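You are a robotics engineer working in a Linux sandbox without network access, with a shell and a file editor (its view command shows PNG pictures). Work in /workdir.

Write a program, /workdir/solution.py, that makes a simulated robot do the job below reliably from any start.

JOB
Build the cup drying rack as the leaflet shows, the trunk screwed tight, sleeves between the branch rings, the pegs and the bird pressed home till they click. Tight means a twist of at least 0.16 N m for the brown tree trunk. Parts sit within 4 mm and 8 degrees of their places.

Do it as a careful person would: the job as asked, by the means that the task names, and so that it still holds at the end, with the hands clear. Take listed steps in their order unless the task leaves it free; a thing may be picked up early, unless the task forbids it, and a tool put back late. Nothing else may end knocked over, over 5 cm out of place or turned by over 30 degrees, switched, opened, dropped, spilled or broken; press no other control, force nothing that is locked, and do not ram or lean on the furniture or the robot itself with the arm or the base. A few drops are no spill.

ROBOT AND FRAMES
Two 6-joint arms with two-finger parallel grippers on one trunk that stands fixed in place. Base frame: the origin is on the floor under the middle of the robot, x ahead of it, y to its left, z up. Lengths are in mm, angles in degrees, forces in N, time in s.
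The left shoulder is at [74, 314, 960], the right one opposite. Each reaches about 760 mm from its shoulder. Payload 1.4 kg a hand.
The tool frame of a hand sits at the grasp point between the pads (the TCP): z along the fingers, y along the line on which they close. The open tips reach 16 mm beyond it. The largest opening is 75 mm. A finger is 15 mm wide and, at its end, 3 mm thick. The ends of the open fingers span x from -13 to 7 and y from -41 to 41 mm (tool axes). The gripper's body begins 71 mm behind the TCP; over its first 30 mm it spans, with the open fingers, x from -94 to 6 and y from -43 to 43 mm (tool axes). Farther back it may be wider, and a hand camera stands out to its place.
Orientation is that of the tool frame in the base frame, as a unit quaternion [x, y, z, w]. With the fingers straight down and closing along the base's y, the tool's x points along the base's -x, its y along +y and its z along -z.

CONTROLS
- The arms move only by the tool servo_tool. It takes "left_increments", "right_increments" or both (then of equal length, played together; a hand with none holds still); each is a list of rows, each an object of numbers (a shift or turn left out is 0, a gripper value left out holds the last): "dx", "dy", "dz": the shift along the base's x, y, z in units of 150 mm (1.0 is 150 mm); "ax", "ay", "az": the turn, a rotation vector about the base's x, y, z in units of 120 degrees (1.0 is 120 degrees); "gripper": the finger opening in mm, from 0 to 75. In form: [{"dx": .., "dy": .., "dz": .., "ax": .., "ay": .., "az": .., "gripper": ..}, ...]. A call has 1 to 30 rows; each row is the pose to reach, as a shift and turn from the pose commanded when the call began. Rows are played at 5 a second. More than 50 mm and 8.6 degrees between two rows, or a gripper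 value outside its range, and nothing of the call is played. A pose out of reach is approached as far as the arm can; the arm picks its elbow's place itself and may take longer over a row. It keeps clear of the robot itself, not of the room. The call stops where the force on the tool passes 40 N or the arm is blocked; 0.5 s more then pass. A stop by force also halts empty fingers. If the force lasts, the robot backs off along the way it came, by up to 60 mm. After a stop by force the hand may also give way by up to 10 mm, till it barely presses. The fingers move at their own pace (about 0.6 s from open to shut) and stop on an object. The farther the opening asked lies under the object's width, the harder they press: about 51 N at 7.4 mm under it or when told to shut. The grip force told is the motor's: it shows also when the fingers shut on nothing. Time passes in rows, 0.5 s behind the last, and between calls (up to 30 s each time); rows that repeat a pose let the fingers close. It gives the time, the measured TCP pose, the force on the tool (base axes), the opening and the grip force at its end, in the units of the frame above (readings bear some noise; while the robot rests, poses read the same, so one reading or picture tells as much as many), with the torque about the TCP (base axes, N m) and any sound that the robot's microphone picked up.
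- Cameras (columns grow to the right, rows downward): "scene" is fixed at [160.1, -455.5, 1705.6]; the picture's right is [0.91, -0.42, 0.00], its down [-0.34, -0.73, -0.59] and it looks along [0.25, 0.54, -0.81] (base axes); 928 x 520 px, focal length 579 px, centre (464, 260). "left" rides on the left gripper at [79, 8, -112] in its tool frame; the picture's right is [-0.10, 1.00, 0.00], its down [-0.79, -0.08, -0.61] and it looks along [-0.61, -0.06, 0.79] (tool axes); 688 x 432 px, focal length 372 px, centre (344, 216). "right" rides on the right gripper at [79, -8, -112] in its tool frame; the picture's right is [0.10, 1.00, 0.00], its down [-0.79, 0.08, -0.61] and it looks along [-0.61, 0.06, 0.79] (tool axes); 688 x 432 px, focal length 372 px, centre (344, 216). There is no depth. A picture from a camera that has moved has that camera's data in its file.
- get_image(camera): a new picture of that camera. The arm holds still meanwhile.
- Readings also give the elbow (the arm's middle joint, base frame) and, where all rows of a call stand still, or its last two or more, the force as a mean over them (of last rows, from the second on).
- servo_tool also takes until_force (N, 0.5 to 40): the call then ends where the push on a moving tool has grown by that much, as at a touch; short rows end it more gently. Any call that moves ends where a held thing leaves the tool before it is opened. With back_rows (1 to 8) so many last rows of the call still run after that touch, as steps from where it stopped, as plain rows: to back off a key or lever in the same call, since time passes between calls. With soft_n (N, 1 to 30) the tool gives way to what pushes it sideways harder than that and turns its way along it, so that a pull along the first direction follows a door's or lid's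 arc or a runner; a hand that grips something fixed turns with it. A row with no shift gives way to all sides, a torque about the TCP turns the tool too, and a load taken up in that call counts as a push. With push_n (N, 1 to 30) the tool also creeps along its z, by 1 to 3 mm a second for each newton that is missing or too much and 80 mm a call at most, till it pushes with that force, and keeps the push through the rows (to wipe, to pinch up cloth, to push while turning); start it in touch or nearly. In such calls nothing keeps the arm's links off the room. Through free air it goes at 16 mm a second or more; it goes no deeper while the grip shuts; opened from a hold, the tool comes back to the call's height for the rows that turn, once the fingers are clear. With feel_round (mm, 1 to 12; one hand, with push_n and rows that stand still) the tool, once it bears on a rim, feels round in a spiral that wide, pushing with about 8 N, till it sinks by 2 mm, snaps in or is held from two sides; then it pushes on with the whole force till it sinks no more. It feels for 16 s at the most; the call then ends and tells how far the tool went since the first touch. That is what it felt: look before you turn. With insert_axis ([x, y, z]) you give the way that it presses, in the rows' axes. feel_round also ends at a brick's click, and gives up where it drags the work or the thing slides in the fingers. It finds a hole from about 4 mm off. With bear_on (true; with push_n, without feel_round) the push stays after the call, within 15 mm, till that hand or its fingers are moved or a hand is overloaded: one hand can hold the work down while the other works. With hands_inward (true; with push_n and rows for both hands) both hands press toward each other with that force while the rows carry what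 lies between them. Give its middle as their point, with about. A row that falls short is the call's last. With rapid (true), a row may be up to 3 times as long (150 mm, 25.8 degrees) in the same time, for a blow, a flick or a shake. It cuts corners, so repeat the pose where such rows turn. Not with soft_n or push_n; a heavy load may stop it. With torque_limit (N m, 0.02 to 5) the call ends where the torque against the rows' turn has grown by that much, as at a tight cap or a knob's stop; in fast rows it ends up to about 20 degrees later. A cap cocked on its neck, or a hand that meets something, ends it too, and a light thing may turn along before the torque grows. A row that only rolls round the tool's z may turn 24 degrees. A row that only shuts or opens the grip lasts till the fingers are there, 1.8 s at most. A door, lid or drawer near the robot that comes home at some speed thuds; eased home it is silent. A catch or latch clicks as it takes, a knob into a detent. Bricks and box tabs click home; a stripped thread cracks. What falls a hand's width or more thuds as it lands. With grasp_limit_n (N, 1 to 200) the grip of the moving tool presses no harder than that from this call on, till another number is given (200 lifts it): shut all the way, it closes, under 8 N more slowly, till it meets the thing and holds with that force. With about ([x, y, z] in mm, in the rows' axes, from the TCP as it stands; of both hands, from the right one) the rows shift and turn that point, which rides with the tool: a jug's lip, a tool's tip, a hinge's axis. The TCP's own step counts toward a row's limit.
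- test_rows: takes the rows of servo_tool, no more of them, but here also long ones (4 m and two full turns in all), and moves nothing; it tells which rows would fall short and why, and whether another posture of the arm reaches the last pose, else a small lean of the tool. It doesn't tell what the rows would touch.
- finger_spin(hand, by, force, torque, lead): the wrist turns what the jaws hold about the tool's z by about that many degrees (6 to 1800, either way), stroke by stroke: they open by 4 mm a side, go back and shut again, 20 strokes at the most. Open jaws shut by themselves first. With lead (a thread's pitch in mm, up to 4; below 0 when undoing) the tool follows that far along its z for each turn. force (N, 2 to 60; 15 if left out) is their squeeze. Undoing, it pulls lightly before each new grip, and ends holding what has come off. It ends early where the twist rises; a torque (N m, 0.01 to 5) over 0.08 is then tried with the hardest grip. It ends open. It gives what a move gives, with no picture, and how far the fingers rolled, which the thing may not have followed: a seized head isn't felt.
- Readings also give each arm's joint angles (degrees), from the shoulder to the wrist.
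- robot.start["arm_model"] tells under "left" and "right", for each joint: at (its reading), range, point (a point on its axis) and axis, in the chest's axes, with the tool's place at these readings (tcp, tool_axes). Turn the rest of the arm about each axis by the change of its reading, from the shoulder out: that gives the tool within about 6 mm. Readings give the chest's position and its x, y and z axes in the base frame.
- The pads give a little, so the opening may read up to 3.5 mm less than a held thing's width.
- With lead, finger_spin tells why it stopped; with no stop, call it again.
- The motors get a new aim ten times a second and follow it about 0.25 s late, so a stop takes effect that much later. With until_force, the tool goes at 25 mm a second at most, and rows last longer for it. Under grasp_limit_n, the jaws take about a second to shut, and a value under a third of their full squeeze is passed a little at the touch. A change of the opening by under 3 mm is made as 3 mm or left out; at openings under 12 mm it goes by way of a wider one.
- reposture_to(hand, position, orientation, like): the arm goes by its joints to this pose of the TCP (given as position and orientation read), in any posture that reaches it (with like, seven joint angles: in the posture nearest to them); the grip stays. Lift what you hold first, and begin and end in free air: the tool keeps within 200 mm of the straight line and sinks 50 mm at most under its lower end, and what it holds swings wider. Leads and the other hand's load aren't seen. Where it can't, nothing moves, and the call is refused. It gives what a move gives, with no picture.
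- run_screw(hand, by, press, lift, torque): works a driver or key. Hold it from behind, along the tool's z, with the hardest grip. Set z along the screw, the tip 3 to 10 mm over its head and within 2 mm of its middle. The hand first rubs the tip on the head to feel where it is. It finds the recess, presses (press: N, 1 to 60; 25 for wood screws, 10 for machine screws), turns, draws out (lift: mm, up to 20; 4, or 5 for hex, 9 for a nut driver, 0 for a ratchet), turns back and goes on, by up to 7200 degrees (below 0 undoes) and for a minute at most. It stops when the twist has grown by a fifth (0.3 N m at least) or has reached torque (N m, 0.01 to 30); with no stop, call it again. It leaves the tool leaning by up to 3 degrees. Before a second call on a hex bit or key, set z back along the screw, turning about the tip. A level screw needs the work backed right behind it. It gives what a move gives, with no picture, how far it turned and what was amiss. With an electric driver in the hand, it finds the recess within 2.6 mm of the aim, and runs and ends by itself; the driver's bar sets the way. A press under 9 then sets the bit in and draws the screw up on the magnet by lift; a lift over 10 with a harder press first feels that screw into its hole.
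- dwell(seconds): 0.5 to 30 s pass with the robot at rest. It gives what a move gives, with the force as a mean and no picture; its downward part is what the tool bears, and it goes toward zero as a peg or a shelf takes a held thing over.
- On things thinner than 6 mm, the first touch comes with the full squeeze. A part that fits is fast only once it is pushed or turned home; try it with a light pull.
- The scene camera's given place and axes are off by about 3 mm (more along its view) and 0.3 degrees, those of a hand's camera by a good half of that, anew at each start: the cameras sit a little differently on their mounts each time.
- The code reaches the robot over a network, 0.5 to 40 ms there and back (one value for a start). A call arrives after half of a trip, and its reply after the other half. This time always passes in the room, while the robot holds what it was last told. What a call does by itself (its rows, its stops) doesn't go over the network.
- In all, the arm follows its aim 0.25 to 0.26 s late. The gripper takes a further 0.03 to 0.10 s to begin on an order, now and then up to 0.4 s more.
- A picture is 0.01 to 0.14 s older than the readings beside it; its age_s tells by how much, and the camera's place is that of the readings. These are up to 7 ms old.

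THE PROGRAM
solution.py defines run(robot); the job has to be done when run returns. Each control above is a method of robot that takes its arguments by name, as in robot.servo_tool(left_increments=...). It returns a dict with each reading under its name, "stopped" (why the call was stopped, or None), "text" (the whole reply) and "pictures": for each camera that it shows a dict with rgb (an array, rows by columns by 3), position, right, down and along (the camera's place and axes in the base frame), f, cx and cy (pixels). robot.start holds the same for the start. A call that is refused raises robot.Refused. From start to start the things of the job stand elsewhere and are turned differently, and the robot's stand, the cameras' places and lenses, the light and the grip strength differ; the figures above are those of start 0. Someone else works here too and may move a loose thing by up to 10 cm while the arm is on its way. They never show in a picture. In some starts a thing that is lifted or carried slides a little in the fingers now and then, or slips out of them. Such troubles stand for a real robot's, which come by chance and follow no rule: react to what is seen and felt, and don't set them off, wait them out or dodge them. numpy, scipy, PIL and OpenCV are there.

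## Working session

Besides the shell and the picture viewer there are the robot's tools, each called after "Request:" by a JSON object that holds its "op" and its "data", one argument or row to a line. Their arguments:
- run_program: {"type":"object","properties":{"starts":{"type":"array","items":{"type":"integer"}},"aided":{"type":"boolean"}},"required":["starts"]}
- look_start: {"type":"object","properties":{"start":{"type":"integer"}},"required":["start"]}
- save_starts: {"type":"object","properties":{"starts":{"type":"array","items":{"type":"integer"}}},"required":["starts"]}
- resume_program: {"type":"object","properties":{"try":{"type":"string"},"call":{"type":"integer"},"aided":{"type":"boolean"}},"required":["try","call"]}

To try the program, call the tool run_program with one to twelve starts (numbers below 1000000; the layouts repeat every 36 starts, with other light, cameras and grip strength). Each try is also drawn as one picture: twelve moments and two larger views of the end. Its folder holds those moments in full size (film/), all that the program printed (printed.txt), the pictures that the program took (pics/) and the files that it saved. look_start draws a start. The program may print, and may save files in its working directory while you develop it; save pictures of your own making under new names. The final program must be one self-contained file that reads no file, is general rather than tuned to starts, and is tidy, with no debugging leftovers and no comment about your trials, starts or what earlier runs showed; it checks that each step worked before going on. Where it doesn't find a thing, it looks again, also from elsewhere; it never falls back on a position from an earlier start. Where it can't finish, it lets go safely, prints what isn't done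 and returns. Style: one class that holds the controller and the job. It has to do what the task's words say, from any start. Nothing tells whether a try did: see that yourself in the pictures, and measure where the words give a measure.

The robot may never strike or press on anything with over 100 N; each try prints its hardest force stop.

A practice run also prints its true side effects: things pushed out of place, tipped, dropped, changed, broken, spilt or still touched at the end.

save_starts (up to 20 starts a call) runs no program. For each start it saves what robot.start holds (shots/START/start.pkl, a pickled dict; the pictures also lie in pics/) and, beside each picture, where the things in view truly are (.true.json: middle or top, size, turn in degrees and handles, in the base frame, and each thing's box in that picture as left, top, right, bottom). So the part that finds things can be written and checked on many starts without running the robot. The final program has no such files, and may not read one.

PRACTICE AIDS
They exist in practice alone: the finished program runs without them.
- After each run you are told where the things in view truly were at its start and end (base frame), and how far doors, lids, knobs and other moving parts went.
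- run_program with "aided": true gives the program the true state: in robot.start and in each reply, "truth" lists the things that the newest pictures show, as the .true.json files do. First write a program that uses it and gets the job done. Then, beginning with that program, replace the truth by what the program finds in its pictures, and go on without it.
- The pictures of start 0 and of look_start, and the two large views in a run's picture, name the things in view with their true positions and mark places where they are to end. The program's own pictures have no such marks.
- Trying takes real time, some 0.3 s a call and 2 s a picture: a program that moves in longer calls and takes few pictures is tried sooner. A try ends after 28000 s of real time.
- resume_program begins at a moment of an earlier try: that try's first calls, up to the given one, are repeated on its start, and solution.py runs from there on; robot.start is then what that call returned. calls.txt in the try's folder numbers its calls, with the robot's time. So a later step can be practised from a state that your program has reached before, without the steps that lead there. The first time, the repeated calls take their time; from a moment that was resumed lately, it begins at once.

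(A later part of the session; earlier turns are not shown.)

```bash
cd /workdir/dev; sed -n 420,760p core.py
```

```text
        """Where the base can be turned between the trays, and how it must stand for both arms to reach all of it."""
        middles = [tray[0, 3] for tray in self.trays.values()]
        x, y = (grid.ravel() for grid in np.meshgrid(min(middles) + np.arange(-80, 100, 5.0), np.arange(-200, 260, 2.0)))
        spots = shift(x, y, BASE_TOP)
        gaps = np.min([norm(np.maximum(np.abs((inv(self.trays[hand]) @ spots)[:, :2, 3]) - TRAYS[hand][1], 0), axis=1)
                       for hand in HANDS], axis=0) - 160
        near = np.abs(x - np.minimum(390, 385 + 0.5 * y))
        spot = spots[np.argmax(np.minimum(gaps, 20) - 0.01 * np.abs(y - 30) - 0.4 * near)]
        self.note("gap", gaps.max()) #dbg
        bearings = [bearing(spot[:3, 3] - ARM_FOOT[hand]) for hand in HANDS]
        return spot @ turn(2, np.mean(bearings) + 45)

    def bring_base(self, near=12.0, aligned=7.0):
        """Slides the base to the work place, unless it stands that near to it and is that well aligned."""
        goal, left = self.work_place(), []
        while len(left) < 3 or left[-1] < left[-3] - 10:
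            away, angle = goal[:3, 3] - self.base[:3, 3], wrap(yaw_of(goal) - yaw_of(self.base))
            self.note("base off", away, angle) #dbg
            if norm(away) < near and abs(angle) < aligned:
                return
            left.append(norm(away) + abs(angle))
            shifts = np.linspace(0, 1, 2 + int(norm(away) / 15)) if norm(away) > 5 else np.zeros(1)
            turns = np.linspace(0, angle, 2 + int(abs(angle) / 8))[1:] if abs(angle) > 3 else np.zeros(0)
            way = shift(*np.outer(away, shifts)) @ self.base
            if not self.haul(np.concatenate([way, way[-1] @ turn(2, turns)])):
                return
            self.find_base(self.active)

    def haul(self, way):
        """Spreads the fingers in the well and slides the base along as much of a way as one grip allows, if any."""
        yaw, tilt = (grid.ravel() for grid in np.meshgrid(np.arange(0, 360, 12.0), (5.0, 15.0, 25.0, 35.0)))
        holds, points, plans = shift(*WELL, -5) @ hand_down(yaw, tilt) @ shift(z=-10), self.obstacles(rack=False)[::3], []
        for hand in (hand for hand in HANDS if not self.holds(hand)):
            margins = np.full((len(way), len(holds)), -1.0)
            margins[0] = self.margin(hand, way[0] @ holds, 32, self.obstacles(), lifts=(0, 40), up=50)
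            for k in range(1, len(way)):
                live = margins[k - 1] > 4
                margins[k, live] = np.minimum(margins[k - 1, live], self.margin(hand, way[k] @ holds[live], 32, points, up=40))
            steps = (margins > 4).sum(0)
            worth = steps + np.minimum(margins[steps - 1, np.arange(len(holds))], 12) / 6 - tilt / 30 + (hand == self.active)
            plans.append((worth.max(), hand, holds[worth.argmax()], steps[worth.argmax()]))
        _, hand, hold, steps = max(plans, key=lambda plan: plan[0])
        self.note("haul", hand, steps, "of", len(way), "tilt %.0f" % (180 - lean_of(hold))) #dbg
        if steps < 2:
            return False
        self.travel(hand, shift(z=45) @ self.base @ hold, grip=12)
        if not self.see_rack(self.look(hand), play=3) or norm(self.base[:2, 3] - way[0][:2, 3]) > 12:
            return True
        path = []
        for before, pose in zip(way, way[1:steps]):
            move = np.append(pose[:3, 3] - before[:3, 3], 85 * np.radians(to_vector(inv(before) @ pose)[5]))
            move, joints = move / norm(move), inverse(hand, pose @ hold)
            path.append(joints + yield_under(hand, joints, inv(hold)[:3, 3], 3.5 * move[:3] - 2 * Z, 0.33 * move[3]))
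        self.glide(hand, shift(z=15) @ self.base @ hold)
        self.glide(hand, self.base @ hold, 5)
        try:
            self.fingers(hand, 50)
            if self.arms[hand].width < 40:
                self.follow(hand, path, 14, free=False)
                self.ease(hand)
                self.set_base(self.tool(hand) @ inv(hold))
                self.note("hauled, off by", to_vector(inv(way[steps - 1]) @ self.tool(hand) @ inv(hold)).round(1)) #dbg
        finally:
            self.fingers(hand, 12)
        self.rise(hand, 45)
        return True

    # ------------------------------------------------------------ taking a part

    def rate(self, sort, frame, grasps, widths, points, lifts):
        """The margins of grasps of a part that stands in a frame, and how much they are worth."""
        margins = self.margin(sort.hand, frame @ grasps, widths, points, lifts, max(lifts))
        joints = inverse(sort.hand, frame @ grasps)
        strain = np.abs(joints[..., 4:]).sum(-1) + 6 * np.maximum(54 - joints[..., 2], 0)
        worth = 2 * np.minimum(margins, 1.5) + np.minimum(margins, 4) + 0.15 * np.minimum(margins, 10)
        return np.array([margins, worth - 0.006 * strain])

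    def rate_stand(self, sort, frame, grasps, but=None):
        """Rates grasps of a loose part, for taking it up or standing it down."""
        return self.rate(sort, frame, grasps, (sort.thick - 8, sort.thick + sort.gap), self.obstacles(but), (0, 20, 45))

    def rate_seat(self, step, grasps):
        """Rates grasps of a part over its place, for the way in and for letting go."""
        sort, place, entry, seat = step
        low = max(seat, entry - 30)
        frame, points = self.base @ shift(*place, low), self.obstacles()
        rating = self.rate(sort, frame, grasps, (sort.thick + 2, sort.thick + 9), points, (0, 15, entry + 25 - low))
        if sort.slant:
            leaning = shift(z=entry - low) @ slanted(grasps, sort.slant) @ grasps
            rating = np.minimum(rating, self.rate(sort, frame, leaning, sort.thick, points, (0, 15)))
        return rating

    def plan_grasp(self, part, step):
        """The hand's pose on a part, in the part's frame, that suits both where it stands and where it goes."""
        sort = part.kind
        here, there = np.full((2, 2) + sort.fits.shape[1:], -50.0)
        grasps, fits = sort.grasps[0], sort.fits[0]
        here[:, fits] = self.rate_stand(sort, part.pose, grasps[fits], part)
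        there[:, fits] = self.rate_seat(step, grasps[fits])
        there = best_spin(sort, there)
        blind = sort.blind[0]
        if sort is TRUNK:
            there[0] = np.where(blind > 0, np.minimum(there[0], 2 - blind / 8), there[0])
        there[1] += sort.merit[0] - (blind > 0) * (1.2 + blind / 30)
        best = np.unravel_index((here[1] + there[1]).argmax(), fits.shape)
        return SimpleNamespace(part=part, grasp=grasps[best], worth=here[1][best] + there[1][best],
                               margin=min(here[0][best], there[0][best]), there=there)

    def better_place(self, part):
        """A place in the open from which a part is easy to take."""
        sort, foot = part.kind, ARM_FOOT[part.kind.hand]
        if sort is TRUNK:
            return self.base @ shift(*CLEARING)
        x, y = (grid.ravel() for grid in np.meshgrid(np.arange(-110, 111, 10.0), np.arange(-80, 81, 10.0)))
        spots = apply(self.trays[sort.hand], np.column_stack([x, y, np.full(len(x), TRAY_FLOOR)]))
        free = cKDTree(self.obstacles(part)[:, :2]).query(spots[:, :2])[0]
        return shift(*spots[np.argmax(np.minimum(free, 60) - 0.1 * np.abs(norm((spots - foot)[:, :2], axis=1) - 400))])

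    def plan_detour(self, plan):
        """How to take a part and stand it elsewhere, so that it can be taken anew as its place needs."""
        part, sort, rest = plan.part, plan.part.kind, self.better_place(plan.part)
        here = np.full((2,) + sort.fits.shape, -50.0)
        here[:, sort.fits] = self.rate_stand(sort, part.pose, sort.grasps[sort.fits], part)
        midway, detours = self.rate_stand(sort, rest, sort.grasps, part), []
        for spin in range(0, sort.period, 15):
            turned = np.roll(midway, -spin // 5, axis=-1)
            down = best_spin(sort, turned)
            first = np.unravel_index((here[1] + down[1] + sort.merit).argmax(), sort.fits.shape)
            second = (turned[1, 0] + plan.there[1]).argmax()
            margins = here[0][first], down[0][first], turned[0, 0].flat[second], plan.there[0].flat[second]
            worth = here[1][first] + down[1][first] + sort.merit[first] + turned[1, 0].flat[second] + plan.there[1].flat[second]
            detours.append(SimpleNamespace(grasp=sort.grasps[first], rest=rest @ turn(2, spin), worth=worth, margin=min(margins)))
        return max(detours, key=lambda detour: detour.worth)

    def fetch(self, step):
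        """Takes a part for a step. One that can't be held as its place needs is first stood somewhere better."""
        sort = step[0]
        if not any(part.kind is sort for part in self.loose):
            self.search(sort, self.trays[sort.hand][:3, 3])
        parts = [part for part in self.loose if part.kind is sort]
        in_the_way = [part for part in parts if self.floor_under(part.pose[:3, 3]) == BASE_TOP]
        if not parts:
            raise RuntimeError(f"no {sort.name} was found")
        plan = max((self.plan_grasp(part, step) for part in in_the_way or parts), key=lambda plan: plan.worth)
        self.note("plan", sort.name, plan.part.pose[:3, 3].round(), "worth %.1f margin %.1f" % (plan.worth, plan.margin)) #dbg
        for _ in range(2):
            if plan.margin >= 2 or sort.standing is not sort.shape or in_the_way and self.seated:
                break
            detour = self.plan_detour(plan)
            self.note("detour margin %.1f" % detour.margin, to_vector(detour.rest)[[0, 1, 5]].round()) #dbg
            if detour.margin < plan.margin + 0.8:
                break
            self.take(plan.part, detour.grasp)
            plan = self.plan_grasp(self.set_down(detour.rest), step)
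            self.note("plan worth %.1f margin %.1f" % (plan.worth, plan.margin)) #dbg
        self.take(plan.part, plan.grasp)

    def take(self, part, grasp):
        """Picks up a part and measures how it lies in the fingers."""
        sort = part.kind
        hand, arm = sort.hand, self.arms[sort.hand]
        self.note("take", sort.name, part.pose[:3, 3].round(), "tilt %.0f z %.0f" % (180 - lean_of(grasp), grasp[2, 3]), inverse(hand, part.pose @ grasp).round()) #dbg
        self.travel(hand, shift(z=40) @ part.pose @ grasp, grip=sort.thick + sort.gap)
        view = self.look(hand)
        found = fit(view, sort.standing, part.pose, spread((4, 4, 1.2), (0.6, 0.6, min(4, sort.period / 30))), draws=3000)
        self.note("  seen %.2f/%d" % (found.share, found.count), to_vector(inv(part.pose) @ found.pose).round(1)); self.show(view, [(sort.standing, found.pose)]) #dbg
        if found.share < 0.6 or found.count < 30:
            self.loose = [other for other in self.loose if other is not part]
            self.rise(hand, 60)
            self.survey(hand)
            if self.missing(sort):
                self.search(sort, part.pose[:3, 3])
            raise RuntimeError(f"the {sort.name} was not where it had been")
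        part.pose = found.pose
        self.glide(hand, shift(z=12) @ part.pose @ grasp)
        self.settle(hand, part.pose @ grasp)
        tool = self.tool(hand)
        self.fingers(hand, 0)
        self.note("  grip %.1f" % arm.width, "off", to_vector(inv(part.pose @ grasp) @ tool).round(1), "moved", to_vector(inv(tool) @ self.tool(hand))[:3].round(1)) #dbg
        if not sort.thick - 2.7 < arm.width < sort.thick + 2.5:
            self.fingers(hand, sort.thick + sort.gap)
            self.rise(hand, 45)
            raise RuntimeError(f"the fingers missed the {sort.name}")
        self.loose = [other for other in self.loose if other is not part]
        self.held = SimpleNamespace(kind=sort, hand=hand, grasp=inv(tool) @ part.pose, origin=part.pose, share=1.0, tried=False)
        self.held.grasp[1, 3] -= apply(self.held.grasp, grasp[2, 3] * Z)[1]
        self.held.doubt = summed(found.doubt, spread((0.5, 1.5, 0.5), (1.2, 0.5, 1.5), inv(self.held.grasp)))
        self.held.prior, self.held.bias = self.held.grasp, np.zeros(3)
        self.rise(hand, 18, pace=5)
        self.rise(hand, 22 + self.height_to_clear(part.pose))
        self.see_held(self.look(hand))
        self.note("  lifted", self.text2); self.show(self.view, self.items2) #dbg

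    def height_to_clear(self, pose):
        """How far a part that is on the trunk must rise to come off it."""
        place = (inv(self.base) @ pose)[:3, 3]
        return max(0.0, TRUNK_TOP - place[2]) if self.seated and norm(place[:2] - STUD) < 9 else 0.0

    def set_down(self, rest):
        """Stands the held part on a level place and lets go of it."""
        held, sort, hand = self.held, self.held.kind, self.held.hand
        grasps = turn(2, np.arange(0, 360, sort.period)) @ inv(held.grasp)
        pose = rest @ grasps[self.rate_stand(sort, rest, grasps)[1].argmax()]
        self.travel(hand, shift(z=25) @ pose)
        self.glide(hand, shift(z=8) @ pose)
        self.glide(hand, shift(z=-4) @ pose, 3, free=False)
        self.ease(hand)
        part = SimpleNamespace(kind=sort, pose=upright(self.tool(hand) @ held.grasp), worth=0.5)
        self.note("  set down", part.pose[:3, 3].round(1), rest[:3, 3].round(1)) #dbg
        part.pose[2, 3] = rest[2, 3]
        self.fingers(hand, sort.thick + sort.gap)
        self.held = None
        self.loose.append(part)
        if sort is not TRUNK:
            self.rise(hand, 35)
        return part

    def see_held(self, view):
        """Measures anew how the part lies in the fingers; it may have slid between the pads. Gives what it hides."""
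        held, shape = self.held, self.held.kind.shape
        if self.arms[held.hand].width < held.kind.thick - 4.5:
            raise RuntimeError(f"the {held.kind.name} slipped out")
        pads, pose = inv(held.prior), view.tool @ held.prior
        hidden = self.cover(view, self.in_front(view, pose))
        sunk = shape.points[apply(inv(self.base) @ pose, shape.points)[:, 2] < -1]
        if len(sunk):
            hidden |= paint(view, [sunk], pose, 2)
        found = first = fit(view, shape, pose, held.doubt, hidden)
        self.text2 = "held %.2f/%d" % (found.share, found.count) #dbg
        play = summed(spread((1.2, 0.5, 1.2), (0.5, 1.5, 1), pads), spread(0, (0, 0, 1.5)))
        if first.share < max(0.7, held.share - 0.11):
            doubt = summed(spread((4, 0.7, 4), (0.7, 5, 1), pads), spread(0, (0, 0, 3)))
            slides = [shift(z=z) for z in (0, -7, 7, -14, 14)] + [pads @ turn(1, angle) @ held.prior for angle in (-12, 12, -24, 24)]
            if held.kind.period in (90, 360):
                slides += [turn(2, spin) for spin in (-8, 8, -16, 16, -24, 24)]
            for slide in slides:
                slid = fit(view, shape, fit(view, shape, pose @ slide, doubt, hidden, draws=2500).pose, play, hidden)
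                gain = min(0.22, max(0.1, (1 - first.share) / 2))
                if slid.share > max(first.share + gain, found.share, 0.5) and slid.count > first.count:
                    found = slid
                if found.share > 0.92:
                    break
            self.text2 += " w%.2f" % found.share #dbg
            held.share = found.share
        held.share = max(held.share * (held.share < 1), found.share)
        if found is not first:
            held.prior, held.doubt, held.bias = inv(view.tool) @ found.pose, play, np.zeros(3)
            self.text2 += " SLID" #dbg
        self.text2 += " by %s sw %.1f" % (to_vector(inv(view.tool @ held.grasp) @ found.pose).round(1), found.swell); self.items2 = [(shape, found.pose)]; self.view = view #dbg
        if found.share > 0.4:
            held.grasp = shift(*held.bias) @ inv(view.tool) @ found.pose
        return paint(view, shape.solids, view.tool @ held.grasp, 3)

    def set_depth(self, above):
        """Moves the held part's estimate along the camera's ray, as it seemed that far above what it rests on."""
        held = self.held
        ray = held.grasp[:3, 3] - self.arms[held.hand].mount[:3, 3]
        fall = -(inv(self.base) @ self.tool(held.hand))[2, :3] @ ray
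        change = ray * np.clip(above, -4, 4) / fall
        held.grasp, held.bias = shift(*change) @ held.grasp, held.bias + change

    # ------------------------------------------------------------ putting it in

    def watch(self, entry, play=1.0):
        """Sees the held part and the rack in one picture; gives the part's pose on the base and whether that is sure."""
        view = self.look(self.held.hand)
        load, stack = self.see_held(view), entry == TRUNK_TOP
        sure = self.see_rack(view, load, play, stack) or self.see_rack(view, load, 6, stack)
        pose = inv(self.base) @ view.tool @ self.held.grasp
        self.note("    at", pose[:3, 3].round(1), "lean %.1f" % lean_of(pose), self.text2, self.text); self.show(view, self.items + self.items2) #dbg
        return pose, sure

    def landing(self, goal):
        """Where the held part would come down if only the shoulder moved.

        Gives the miss in x, y and yaw, the steps of the wrist that mend it, and the shoulder's step.
        """
        hand, grasp = self.held.hand, self.held.grasp
        pose, slopes = self.tool(hand) @ grasp, jacobian(hand, self.joints(hand), grasp[:3, 3])
        way = np.append(goal[:3, 3] - pose[:3, 3], to_vector(goal @ inv(pose))[5])
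        steps = np.linalg.solve(slopes[[0, 1, 2, 5]][:, [1, 3, 4, 5]], way)
        miss = np.append(way[:2] - slopes[:2, 1] * way[2] / slopes[2, 1], way[3])
        return miss, np.append(np.zeros(3), steps[1:]), steps[0]

    def nudge(self, hand, steps, use):
        """Turns some wrist joints a little. A joint sticks and has play, so it backs off and comes in from one side."""
        arm = self.arms[hand]
        target = arm.read + steps
        arm.rest = np.where(use, target + 0.3 * arm.fine, arm.rest)
        back, final = np.where(use, target - arm.lag - 1.0, arm.rest), np.where(use, target + arm.fine, arm.rest)
        self.send(hand, [*stepped(hand, arm.aim, back, 40, 7), back, final, final])
        arm.fine += 0.3 * np.clip(target - arm.read, -1, 1) * use
        self.trace.append((np.where(use, arm.read - target, np.nan)[3:]).round(1).tolist()) #dbg

    def line_up(self, goal, tolerance):
        """Nudges the wrist till the part would come down on the goal; gives how far it moved the part."""
        hand, moved = self.held.hand, None
        twist = {5: 6.0, 180: 0.7}.get(self.held.kind.period, 2.0)
        self.trace = [] #dbg
        for count in range(16):
            miss, steps, _ = self.landing(goal)
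            moved = norm(miss[:2]) if moved is None else moved
            if norm(miss[:2]) < tolerance + 0.03 * count and abs(miss[2]) < twist or count == 15:
                self.note("      lined up in", count, miss.round(1), "from %.1f" % moved, self.trace) #dbg
                break
            slopes = jacobian(hand, self.joints(hand), self.held.grasp[:3, 3])
            effect = np.abs(steps) * np.hypot(norm(slopes[:2], axis=0) / tolerance, slopes[5] / twist)
            self.nudge(hand, steps, effect >= min(0.6, effect.max()))
        return moved

    def approach(self, step):
        """Brings the held part near its place; gives the pose on the base at which it is to enter."""
        sort, place, entry, seat = step
        hand = sort.hand
        spins = turn(2, np.arange(0, 360, sort.period))
        margins, worth = self.rate_seat(step, spins @ inv(self.held.grasp))
        goal = shift(*place, entry) @ spins[worth.argmax()]
        tool = self.base @ goal @ inv(self.held.grasp)
        self.note("  enter margin %.1f" % margins[worth.argmax()], inverse(hand, tool).round()) #dbg
        self.set_base(self.base)
        # From a little behind, the camera sees more of the base.
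        firsts = shift(*apply(turn(2, yaw_of(tool)), np.outer((40, 20, 0), X)).T) @ shift(z=28) @ tool
        load = apply(firsts @ self.held.grasp, sort.shape.points[::4])
        gaps = cKDTree(self.obstacles()).query(load)[0].min(1)
        gaps = np.minimum(gaps - 5, self.margin(hand, firsts, sort.thick, self.obstacles()))
        self.travel(hand, firsts[np.argmax(np.append(gaps[:-1], 9) > 8) if entry < TRUNK_TOP else -1])
        if not self.watch(entry, 3)[1]:
            self.held.tried = False
            raise RuntimeError("the base was not where it had been")
        return goal

    def land(self, goal, aside):
        """Lines the held part up over a pose on the base, or aside of it, and lowers it with the shoulder alone."""
        hand, arm, slant, entry = self.held.hand, self.arms[self.held.hand], self.held.kind.slant, goal[2, 3]
        grasp = inv(self.held.grasp)
        goal = goal @ shift(*apply(turn(2, yaw_of(grasp)), (aside[0] - 0.2 * slant, aside[1], 0))) @ slanted(grasp, slant)
        hover, near = 12.0 if entry == TRUNK_TOP else 8.0, False
        for _ in range(5):
            if not near:
                for height, pace in ((hover + 7, 10), (hover, 4)):
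                    self.glide(hand, self.base @ shift(z=height) @ goal @ inv(self.held.grasp), pace)
```

```bash
cd /workdir/dev; sed -n 760,1040p core.py
```

```text
                    self.glide(hand, self.base @ shift(z=height) @ goal @ inv(self.held.grasp), pace)
                arm.rest = arm.read + 0.25 * np.clip(arm.aim - arm.read, -arm.lag, arm.lag)
                self.trace = [] #dbg
                self.nudge(hand, self.landing(self.base @ goal)[1], np.arange(6) > 2)
            pose, sure = self.watch(entry, 1.5)
            if not sure:
                raise RuntimeError("the base was lost from sight")
            above = pose[2, 3] - entry
            near = above > 3.5 and lean_of(inv(goal) @ pose) < 4 and norm((pose - goal)[:2, 3]) < 12
            hover += np.clip(7 - above, 0, 8) * (above <= 3.5)
            if near and self.line_up(self.base @ goal, 0.55) < 3:
                break
        if not near:
            raise RuntimeError(f"the {self.held.kind.name} could not be lined up")
        drop = self.landing(self.base @ goal)[2] + arm.read[1] - arm.rest[1]
        dips = [0, 1.0, *np.linspace(1.2, 2.5 + drop, 6), 2.5 + drop]
        self.send(hand, arm.rest + np.outer(dips, SHOULDER_ONLY))
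        self.note("      dropped", (inv(self.base) @ self.tool(hand) @ self.held.grasp)[:3, 3].round(1)) #dbg

    def enter(self, step, goal):
        """Lands the held part on its place till it has gone in."""
        sort, place, entry, seat = step
        hand = sort.hand
        for attempt, aside in enumerate([(0, 0)] * 4 + [(1.3, 0), (-1.3, 0), (0, 1.3), (0, -1.3), (2.6, 0), (-2.6, 0)]):
            self.land(goal, aside)
            foot, unloaded = self.held.grasp[:3, 3], self.base
            self.press(hand, 3, foot, drag=2.5 if sort.slant else 0)
            if sort.slant:
                self.stand_up(3, 1.5)
            for force in (11, 18) if sort.snaps else (4, 6):
                self.press(hand, force, foot)
                pose, sure = self.watch(entry, 3)
                if self.clicked or sure and not entry - 5.5 < pose[2, 3] < entry - 2:
                    break
            if self.clicked or pose[2, 3] < entry - 5.5 and norm(pose[:2, 3] - place) < 5:
                self.note("  IN", sort.name, "attempt", attempt, "bias", (turn(2, yaw_of(self.base) - yaw_of(self.tool(hand)))[:3, :3] @ (pose[:3, 3] - (*place, entry))).round(1), sure) #dbg
                return
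            self.note("  MISS", sort.name, attempt, sure) #dbg
            if sure:
                self.set_depth(pose[2, 3] - entry)
            self.base, self.base_doubt = unloaded, None
            self.ease(hand)
        raise RuntimeError(f"the {sort.name} would not go in")

    def stand_up(self, force, drag):
        """Turns the held part upright about its foot, which goes on pressing down and towards the camera's side."""
        hand, grasp = self.held.hand, self.held.grasp
        pose = self.tool(hand) @ grasp
        push = apply(turn(2, yaw_of(self.tool(hand))), (drag, 0, -force))
        path = inverse(hand, between(pose, upright(pose), np.linspace(0, 1, 7)[1:]) @ inv(grasp))
        self.follow(hand, [joints + yield_under(hand, joints, grasp[:3, 3], push) for joints in path], 9, free=False)

    def push_home(self, step, goal):
        """Takes the part, which has gone in, the rest of the way."""
        sort, place, entry, seat = step
        hand, grasp = sort.hand, self.held.grasp
        if sort.snaps:
            for force in (18, 24, 30):
                if not self.clicked:
                    self.press(hand, force, grasp[:3, 3])
                    self.note("    pressed", force, (inv(self.base) @ self.tool(hand) @ grasp)[:3, 3].round(1)) #dbg
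            if not self.clicked:
                raise RuntimeError(f"the {sort.name} did not click")
        elif entry == TRUNK_TOP:
            levels = np.arange(entry - 12, seat + 0.5, -2.0)
            poses = self.base @ shift(z=levels - entry) @ goal @ inv(grasp)
            clear = self.clearance(hand, poses, sort.thick + 9, self.obstacles()) > 2.5
            self.ease(hand)
            self.glide(hand, poses[max(0, np.argmin(np.append(clear, False)) - 1)], 6, free=False)
            self.note("    lowered to", (inv(self.base) @ self.tool(hand) @ grasp)[:3, 3].round(1), "want", levels[max(0, np.argmin(np.append(clear, False)) - 1)], self.reply[hand + "_ft_force"]) #dbg
        else:
            self.press(hand, 5, grasp[:3, 3])
        self.ease(hand)

    def let_go(self, step):
        sort, place, entry, seat = step
        hand = sort.hand
        pose = inv(self.base) @ self.tool(hand) @ self.held.grasp
        self.fingers(hand, sort.thick + (sort.gap if sort is TRUNK else 9))
        self.held = None
        self.seated.append(SimpleNamespace(kind=sort, seat=shift(*place, seat) @ turn(2, yaw_of(pose))))

    def inspect(self, view, step):
        """The pose on the base in which a picture shows the part that was put in last, or None."""
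        sort, place, entry, seat = step
        part = self.seated.pop()
        self.see_rack(view, paint(view, sort.standing.solids, self.base @ part.seat, 8), 2, stack=entry == TRUNK_TOP)
        hidden, best = self.cover(view, self.in_front(view, self.base @ part.seat), 2), None
        self.seated.append(part)
        for height in np.arange(0, entry - seat + 1, 8.0):
            for spin in (0, -12, 12, -26, 26) if sort.period == 90 else (0,):
                found = fit(view, sort.standing, self.base @ shift(z=height) @ part.seat @ turn(2, spin),
                            spread((0.6, 0.6, 2.5), (1.5, 1.5, min(4, sort.period / 20))), hidden, draws=3000)
                if best is None or found.share > best.share + 0.08:
                    best = found
                if best.share > 0.75:
                    break
            if best.share > 0.55:
                break
        pose = inv(self.base) @ best.pose
        self.note("  CHECK", sort.name, "%.2f/%d" % (best.share, best.count), (pose[:3, 3] - (*place, seat)).round(1), "lean %.1f yaw %.1f" % (lean_of(pose), wrap(yaw_of(pose), sort.period)), "click", self.clicked, self.text); self.show(view, self.items + [(sort.standing, best.pose)]) #dbg
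        return pose if best.share > 0.5 and best.count > 20 else None

    def check_seat(self, step):
        """Looks whether the part that was put in last sits as it should; if not, it counts as loose again."""
        sort, place, entry, seat = step
        part, faulty = self.seated[-1], []
        for aside in (None, 0, 35):
            view = self.look(sort.hand) if aside is None else self.look_at(sort.hand, apply(self.base, (*place, seat)), BASE_TOP + entry + 110, aside)
            pose = self.inspect(view, step)
            if pose is None:
                continue
            if pose[2, 3] < seat + 4.5 and lean_of(pose) < 6 and abs(wrap(yaw_of(pose), sort.period)) < 5:
                part.seat = shift(*place, seat) @ turn(2, yaw_of(pose))
                return
            faulty.append(pose)
            if len(faulty) == 2 and not sort.snaps:
                self.seated.pop()
                self.loose.append(SimpleNamespace(kind=sort, pose=self.base @ pose, worth=1.0))
                raise RuntimeError(f"the {sort.name} does not sit right")
        if not faulty and not sort.snaps:
            self.seated.pop()
            self.search(sort, self.base[:3, 3])
            if not self.missing(sort):
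                raise RuntimeError(f"the {sort.name} came to stand elsewhere")
            self.seated.append(part)
        self.doubts.append(f"the {sort.name} was put in, but not seen to sit right")

    def holds_round_trunk(self):
        """The hand's poses on the trunk for the longest safe stroke, in the order of tightening."""
        tilt, yaw = np.meshgrid((25.0, 30.0, 35.0, 40.0), np.arange(170, -100, -6.0), indexing="ij")
        holds = shift(z=125) @ hand_down(yaw, tilt)
        margins = self.margin(TRUNK.hand, shift(*apply(self.base, (*STUD, 3))) @ holds, 45, self.obstacles(self.seated[0]))
        worst = np.lib.stride_tricks.sliding_window_view(margins, 20, axis=1).min(-1)
        row, first = np.unravel_index(np.argmax(np.minimum(worst, 14) - tilt[:, :1] / 5), worst.shape)
        self.note("screw", tilt[row, 0], yaw[row, first], worst[row, first]) #dbg
        return holds[row, first:first + 20]

    def see_trunk(self):
        """Measures where the trunk stands and how far it still is from its seat."""
        trunk, view = self.seated[0], self.look(TRUNK.hand)
        sure = self.see_rack(view, play=4)
        for play in (2, 7):
            found = fit(view, TRUNK.shape, self.base @ trunk.seat, spread((play, play, 1), (0.3, 0.3, 0)), draws=3000)
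            if found.share > 0.6:
                break
        if found.share < 0.5:
            raise RuntimeError("the trunk was not seen on its stud")
        pose = inv(self.base) @ found.pose
        trunk.seat = shift(*STUD, np.clip(pose[2, 3], 0, 7))
        if norm(pose[:2, 3] - STUD) > 2.5:
            self.base, self.base_doubt = self.base @ shift(*(pose[:2, 3] - STUD)), None
        self.note("  trunk %.2f" % found.share, pose[:3, 3].round(1), "yaw %.1f" % yaw_of(self.base), self.text); self.show(view, self.items + [(TRUNK.shape, found.pose)]) if pose[2, 3] < 3 else 0 #dbg
        return pose[2, 3]

    def screw_trunk(self):
        """Turns the trunk down in strokes till the twist has risen above what tightness asks."""
        hand, trunk, every = TRUNK.hand, self.seated[0], self.holds_round_trunk()

        def axis():
            return shift(*(self.base @ trunk.seat)[:3, 3])

        def stroke(holds, sink=0.0, **options):
            self.follow(hand, inverse(hand, shift(z=-sink) @ axis() @ holds), 25, **options)
            return self.reply[hand + "_moment"][2]

        def safe_holds():
            holds = every[self.margin(hand, axis() @ every, 45, self.obstacles(trunk)) > 4]
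            if len(holds) < 6:
                raise RuntimeError("there is no room to turn the trunk")
            return holds

        holds = safe_holds()
        self.travel(hand, axis() @ holds[len(holds) // 2] @ shift(z=-60), grip=45)
        self.see_trunk()
        self.glide(hand, axis() @ holds[len(holds) // 2])
        try:
            stroke(holds[len(holds) // 2::-1])
            idle = np.mean([stroke(some) for some in np.array_split(holds, 3)])
            for _ in range(45):
                stroke(holds[::-1], grip=45, wait=3)
                height, holds = self.see_trunk(), safe_holds()
                self.glide(hand, axis() @ holds[0])
                self.fingers(hand, 0)
                for some in np.array_split(holds[1:], 3 if height < 3 else 1):
                    twist = stroke(some, 2.0 if height < 3 else 1.2, free=False) - idle
                    self.note("    twist %.2f w %.1f" % (twist, self.arms[hand].width), "idle %.2f" % idle, self.reply[hand + "_ft_force"]) #dbg
                    self.firm += twist > TIGHT + 0.04 and height < 3
                    if self.firm >= 2:
                        trunk.seat = shift(*STUD, 0)
                        return
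            raise RuntimeError("the trunk did not come tight")
        finally:
            self.ease(hand)
            self.fingers(hand, 45)
            self.glide(hand, self.tool(hand) @ shift(z=-45))
            self.rise(hand, 30)

    def put_in(self, step):
        """Puts a part in its place. One that is held from a failed try has most likely slid, and is taken anew."""
        sort = step[0]
        if self.held and self.held.tried and sort.standing is sort.shape:
            self.set_down(self.better_place(self.held))
        if self.held is None:
            self.fetch(step)
        self.clicked, self.held.tried = False, True
        goal = self.approach(step)
        try:
            self.enter(step, goal)
            self.push_home(step, goal)
        except RuntimeError:
            if not (sort.snaps and self.clicked):
                raise
        self.let_go(step)
        self.rise(sort.hand, 85 if sort is TRUNK else 32 if step[2] < TRUNK_TOP else 45)

    def install(self, index):
        """Does a step of the leaflet, or what is left of it."""
        if len(self.seated) == index:
            self.put_in(LEAFLET[index])
        self.check_seat(LEAFLET[index])

    # ------------------------------------------------------------ the job

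    def persist(self, action, *arguments):
        """Does something; after a trouble it gets clear, takes its bearings anew and tries again."""
        for count in range(5):
            try:
                if count:
                    self.recover()
                return action(*arguments)
            except (RuntimeError, self.robot.Refused) as trouble:
                self.note("TROUBLE", trouble); self.checkpoint("trouble") #dbg
                if count == 4 or count == 2 and "found" in str(trouble):
                    raise

    def recover(self):
        hand = self.active
        self.ease(hand)
        if self.held and self.arms[self.held.hand].width < self.held.kind.thick - 4.5:
            self.held = None
        self.rise(hand, 40 + (self.height_to_clear(self.tool(hand) @ self.held.grasp) if self.holds(hand) else 0))
        if self.trays:
            self.find_base(hand)
        if self.placed and not any(part.kind is HOLDER for part in self.seated):
            self.bring_base(45, 20)

    def prepare(self):
        self.persist(self.calibrate)
        for hand in ("right", "left"):
            self.persist(self.survey, hand)
        self.far = max(tray[0, 3] for tray in self.trays.values()) + 165
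        self.note("FOUND", len(self.loose), [(p.kind.name[:3], *p.pose[:2, 3].round().astype(int).tolist(), round(float(p.worth), 2)) for p in self.loose]); self.checkpoint("surveyed") #dbg
        self.persist(self.bring_base)
        self.placed = True

    def build(self):
        if not self.trays:
            self.prepare()
        while len(self.seated) < min(len(LEAFLET), self.stop):
            self.checkpoint("step %d" % len(self.seated)) #dbg
            if len(self.seated) in self.skip: self.seated.append(SimpleNamespace(kind=YELLOW, seat=self.seated[1].seat)); continue #dbg
            count = len(self.seated) #dbg
            try:
                if len(self.seated) == 1 and self.firm < 2:
                    self.persist(self.screw_trunk)
                    self.persist(self.find_base, TRUNK.hand)
                    self.persist(self.bring_base, 25, 12)
                    continue
                self.persist(self.install, len(self.seated))
            except (RuntimeError, self.robot.Refused) as trouble:
                print("GAVE UP", len(self.seated), trouble); self.note("GAVE UP", len(self.seated)) #dbg
                if self.held:
                    self.set_down(shift(z=4) @ upright(self.held.origin))
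                if count == 0 or self.firm < 2: break #dbg
                if count == len(self.seated): self.seated.append(SimpleNamespace(kind=LEAFLET[count][0], seat=shift(0, 0, -400))) #dbg
        self.checkpoint("end") #dbg
        for hand in HANDS:
            self.park(hand)
        print(self.doubts); score(self) #dbg
```

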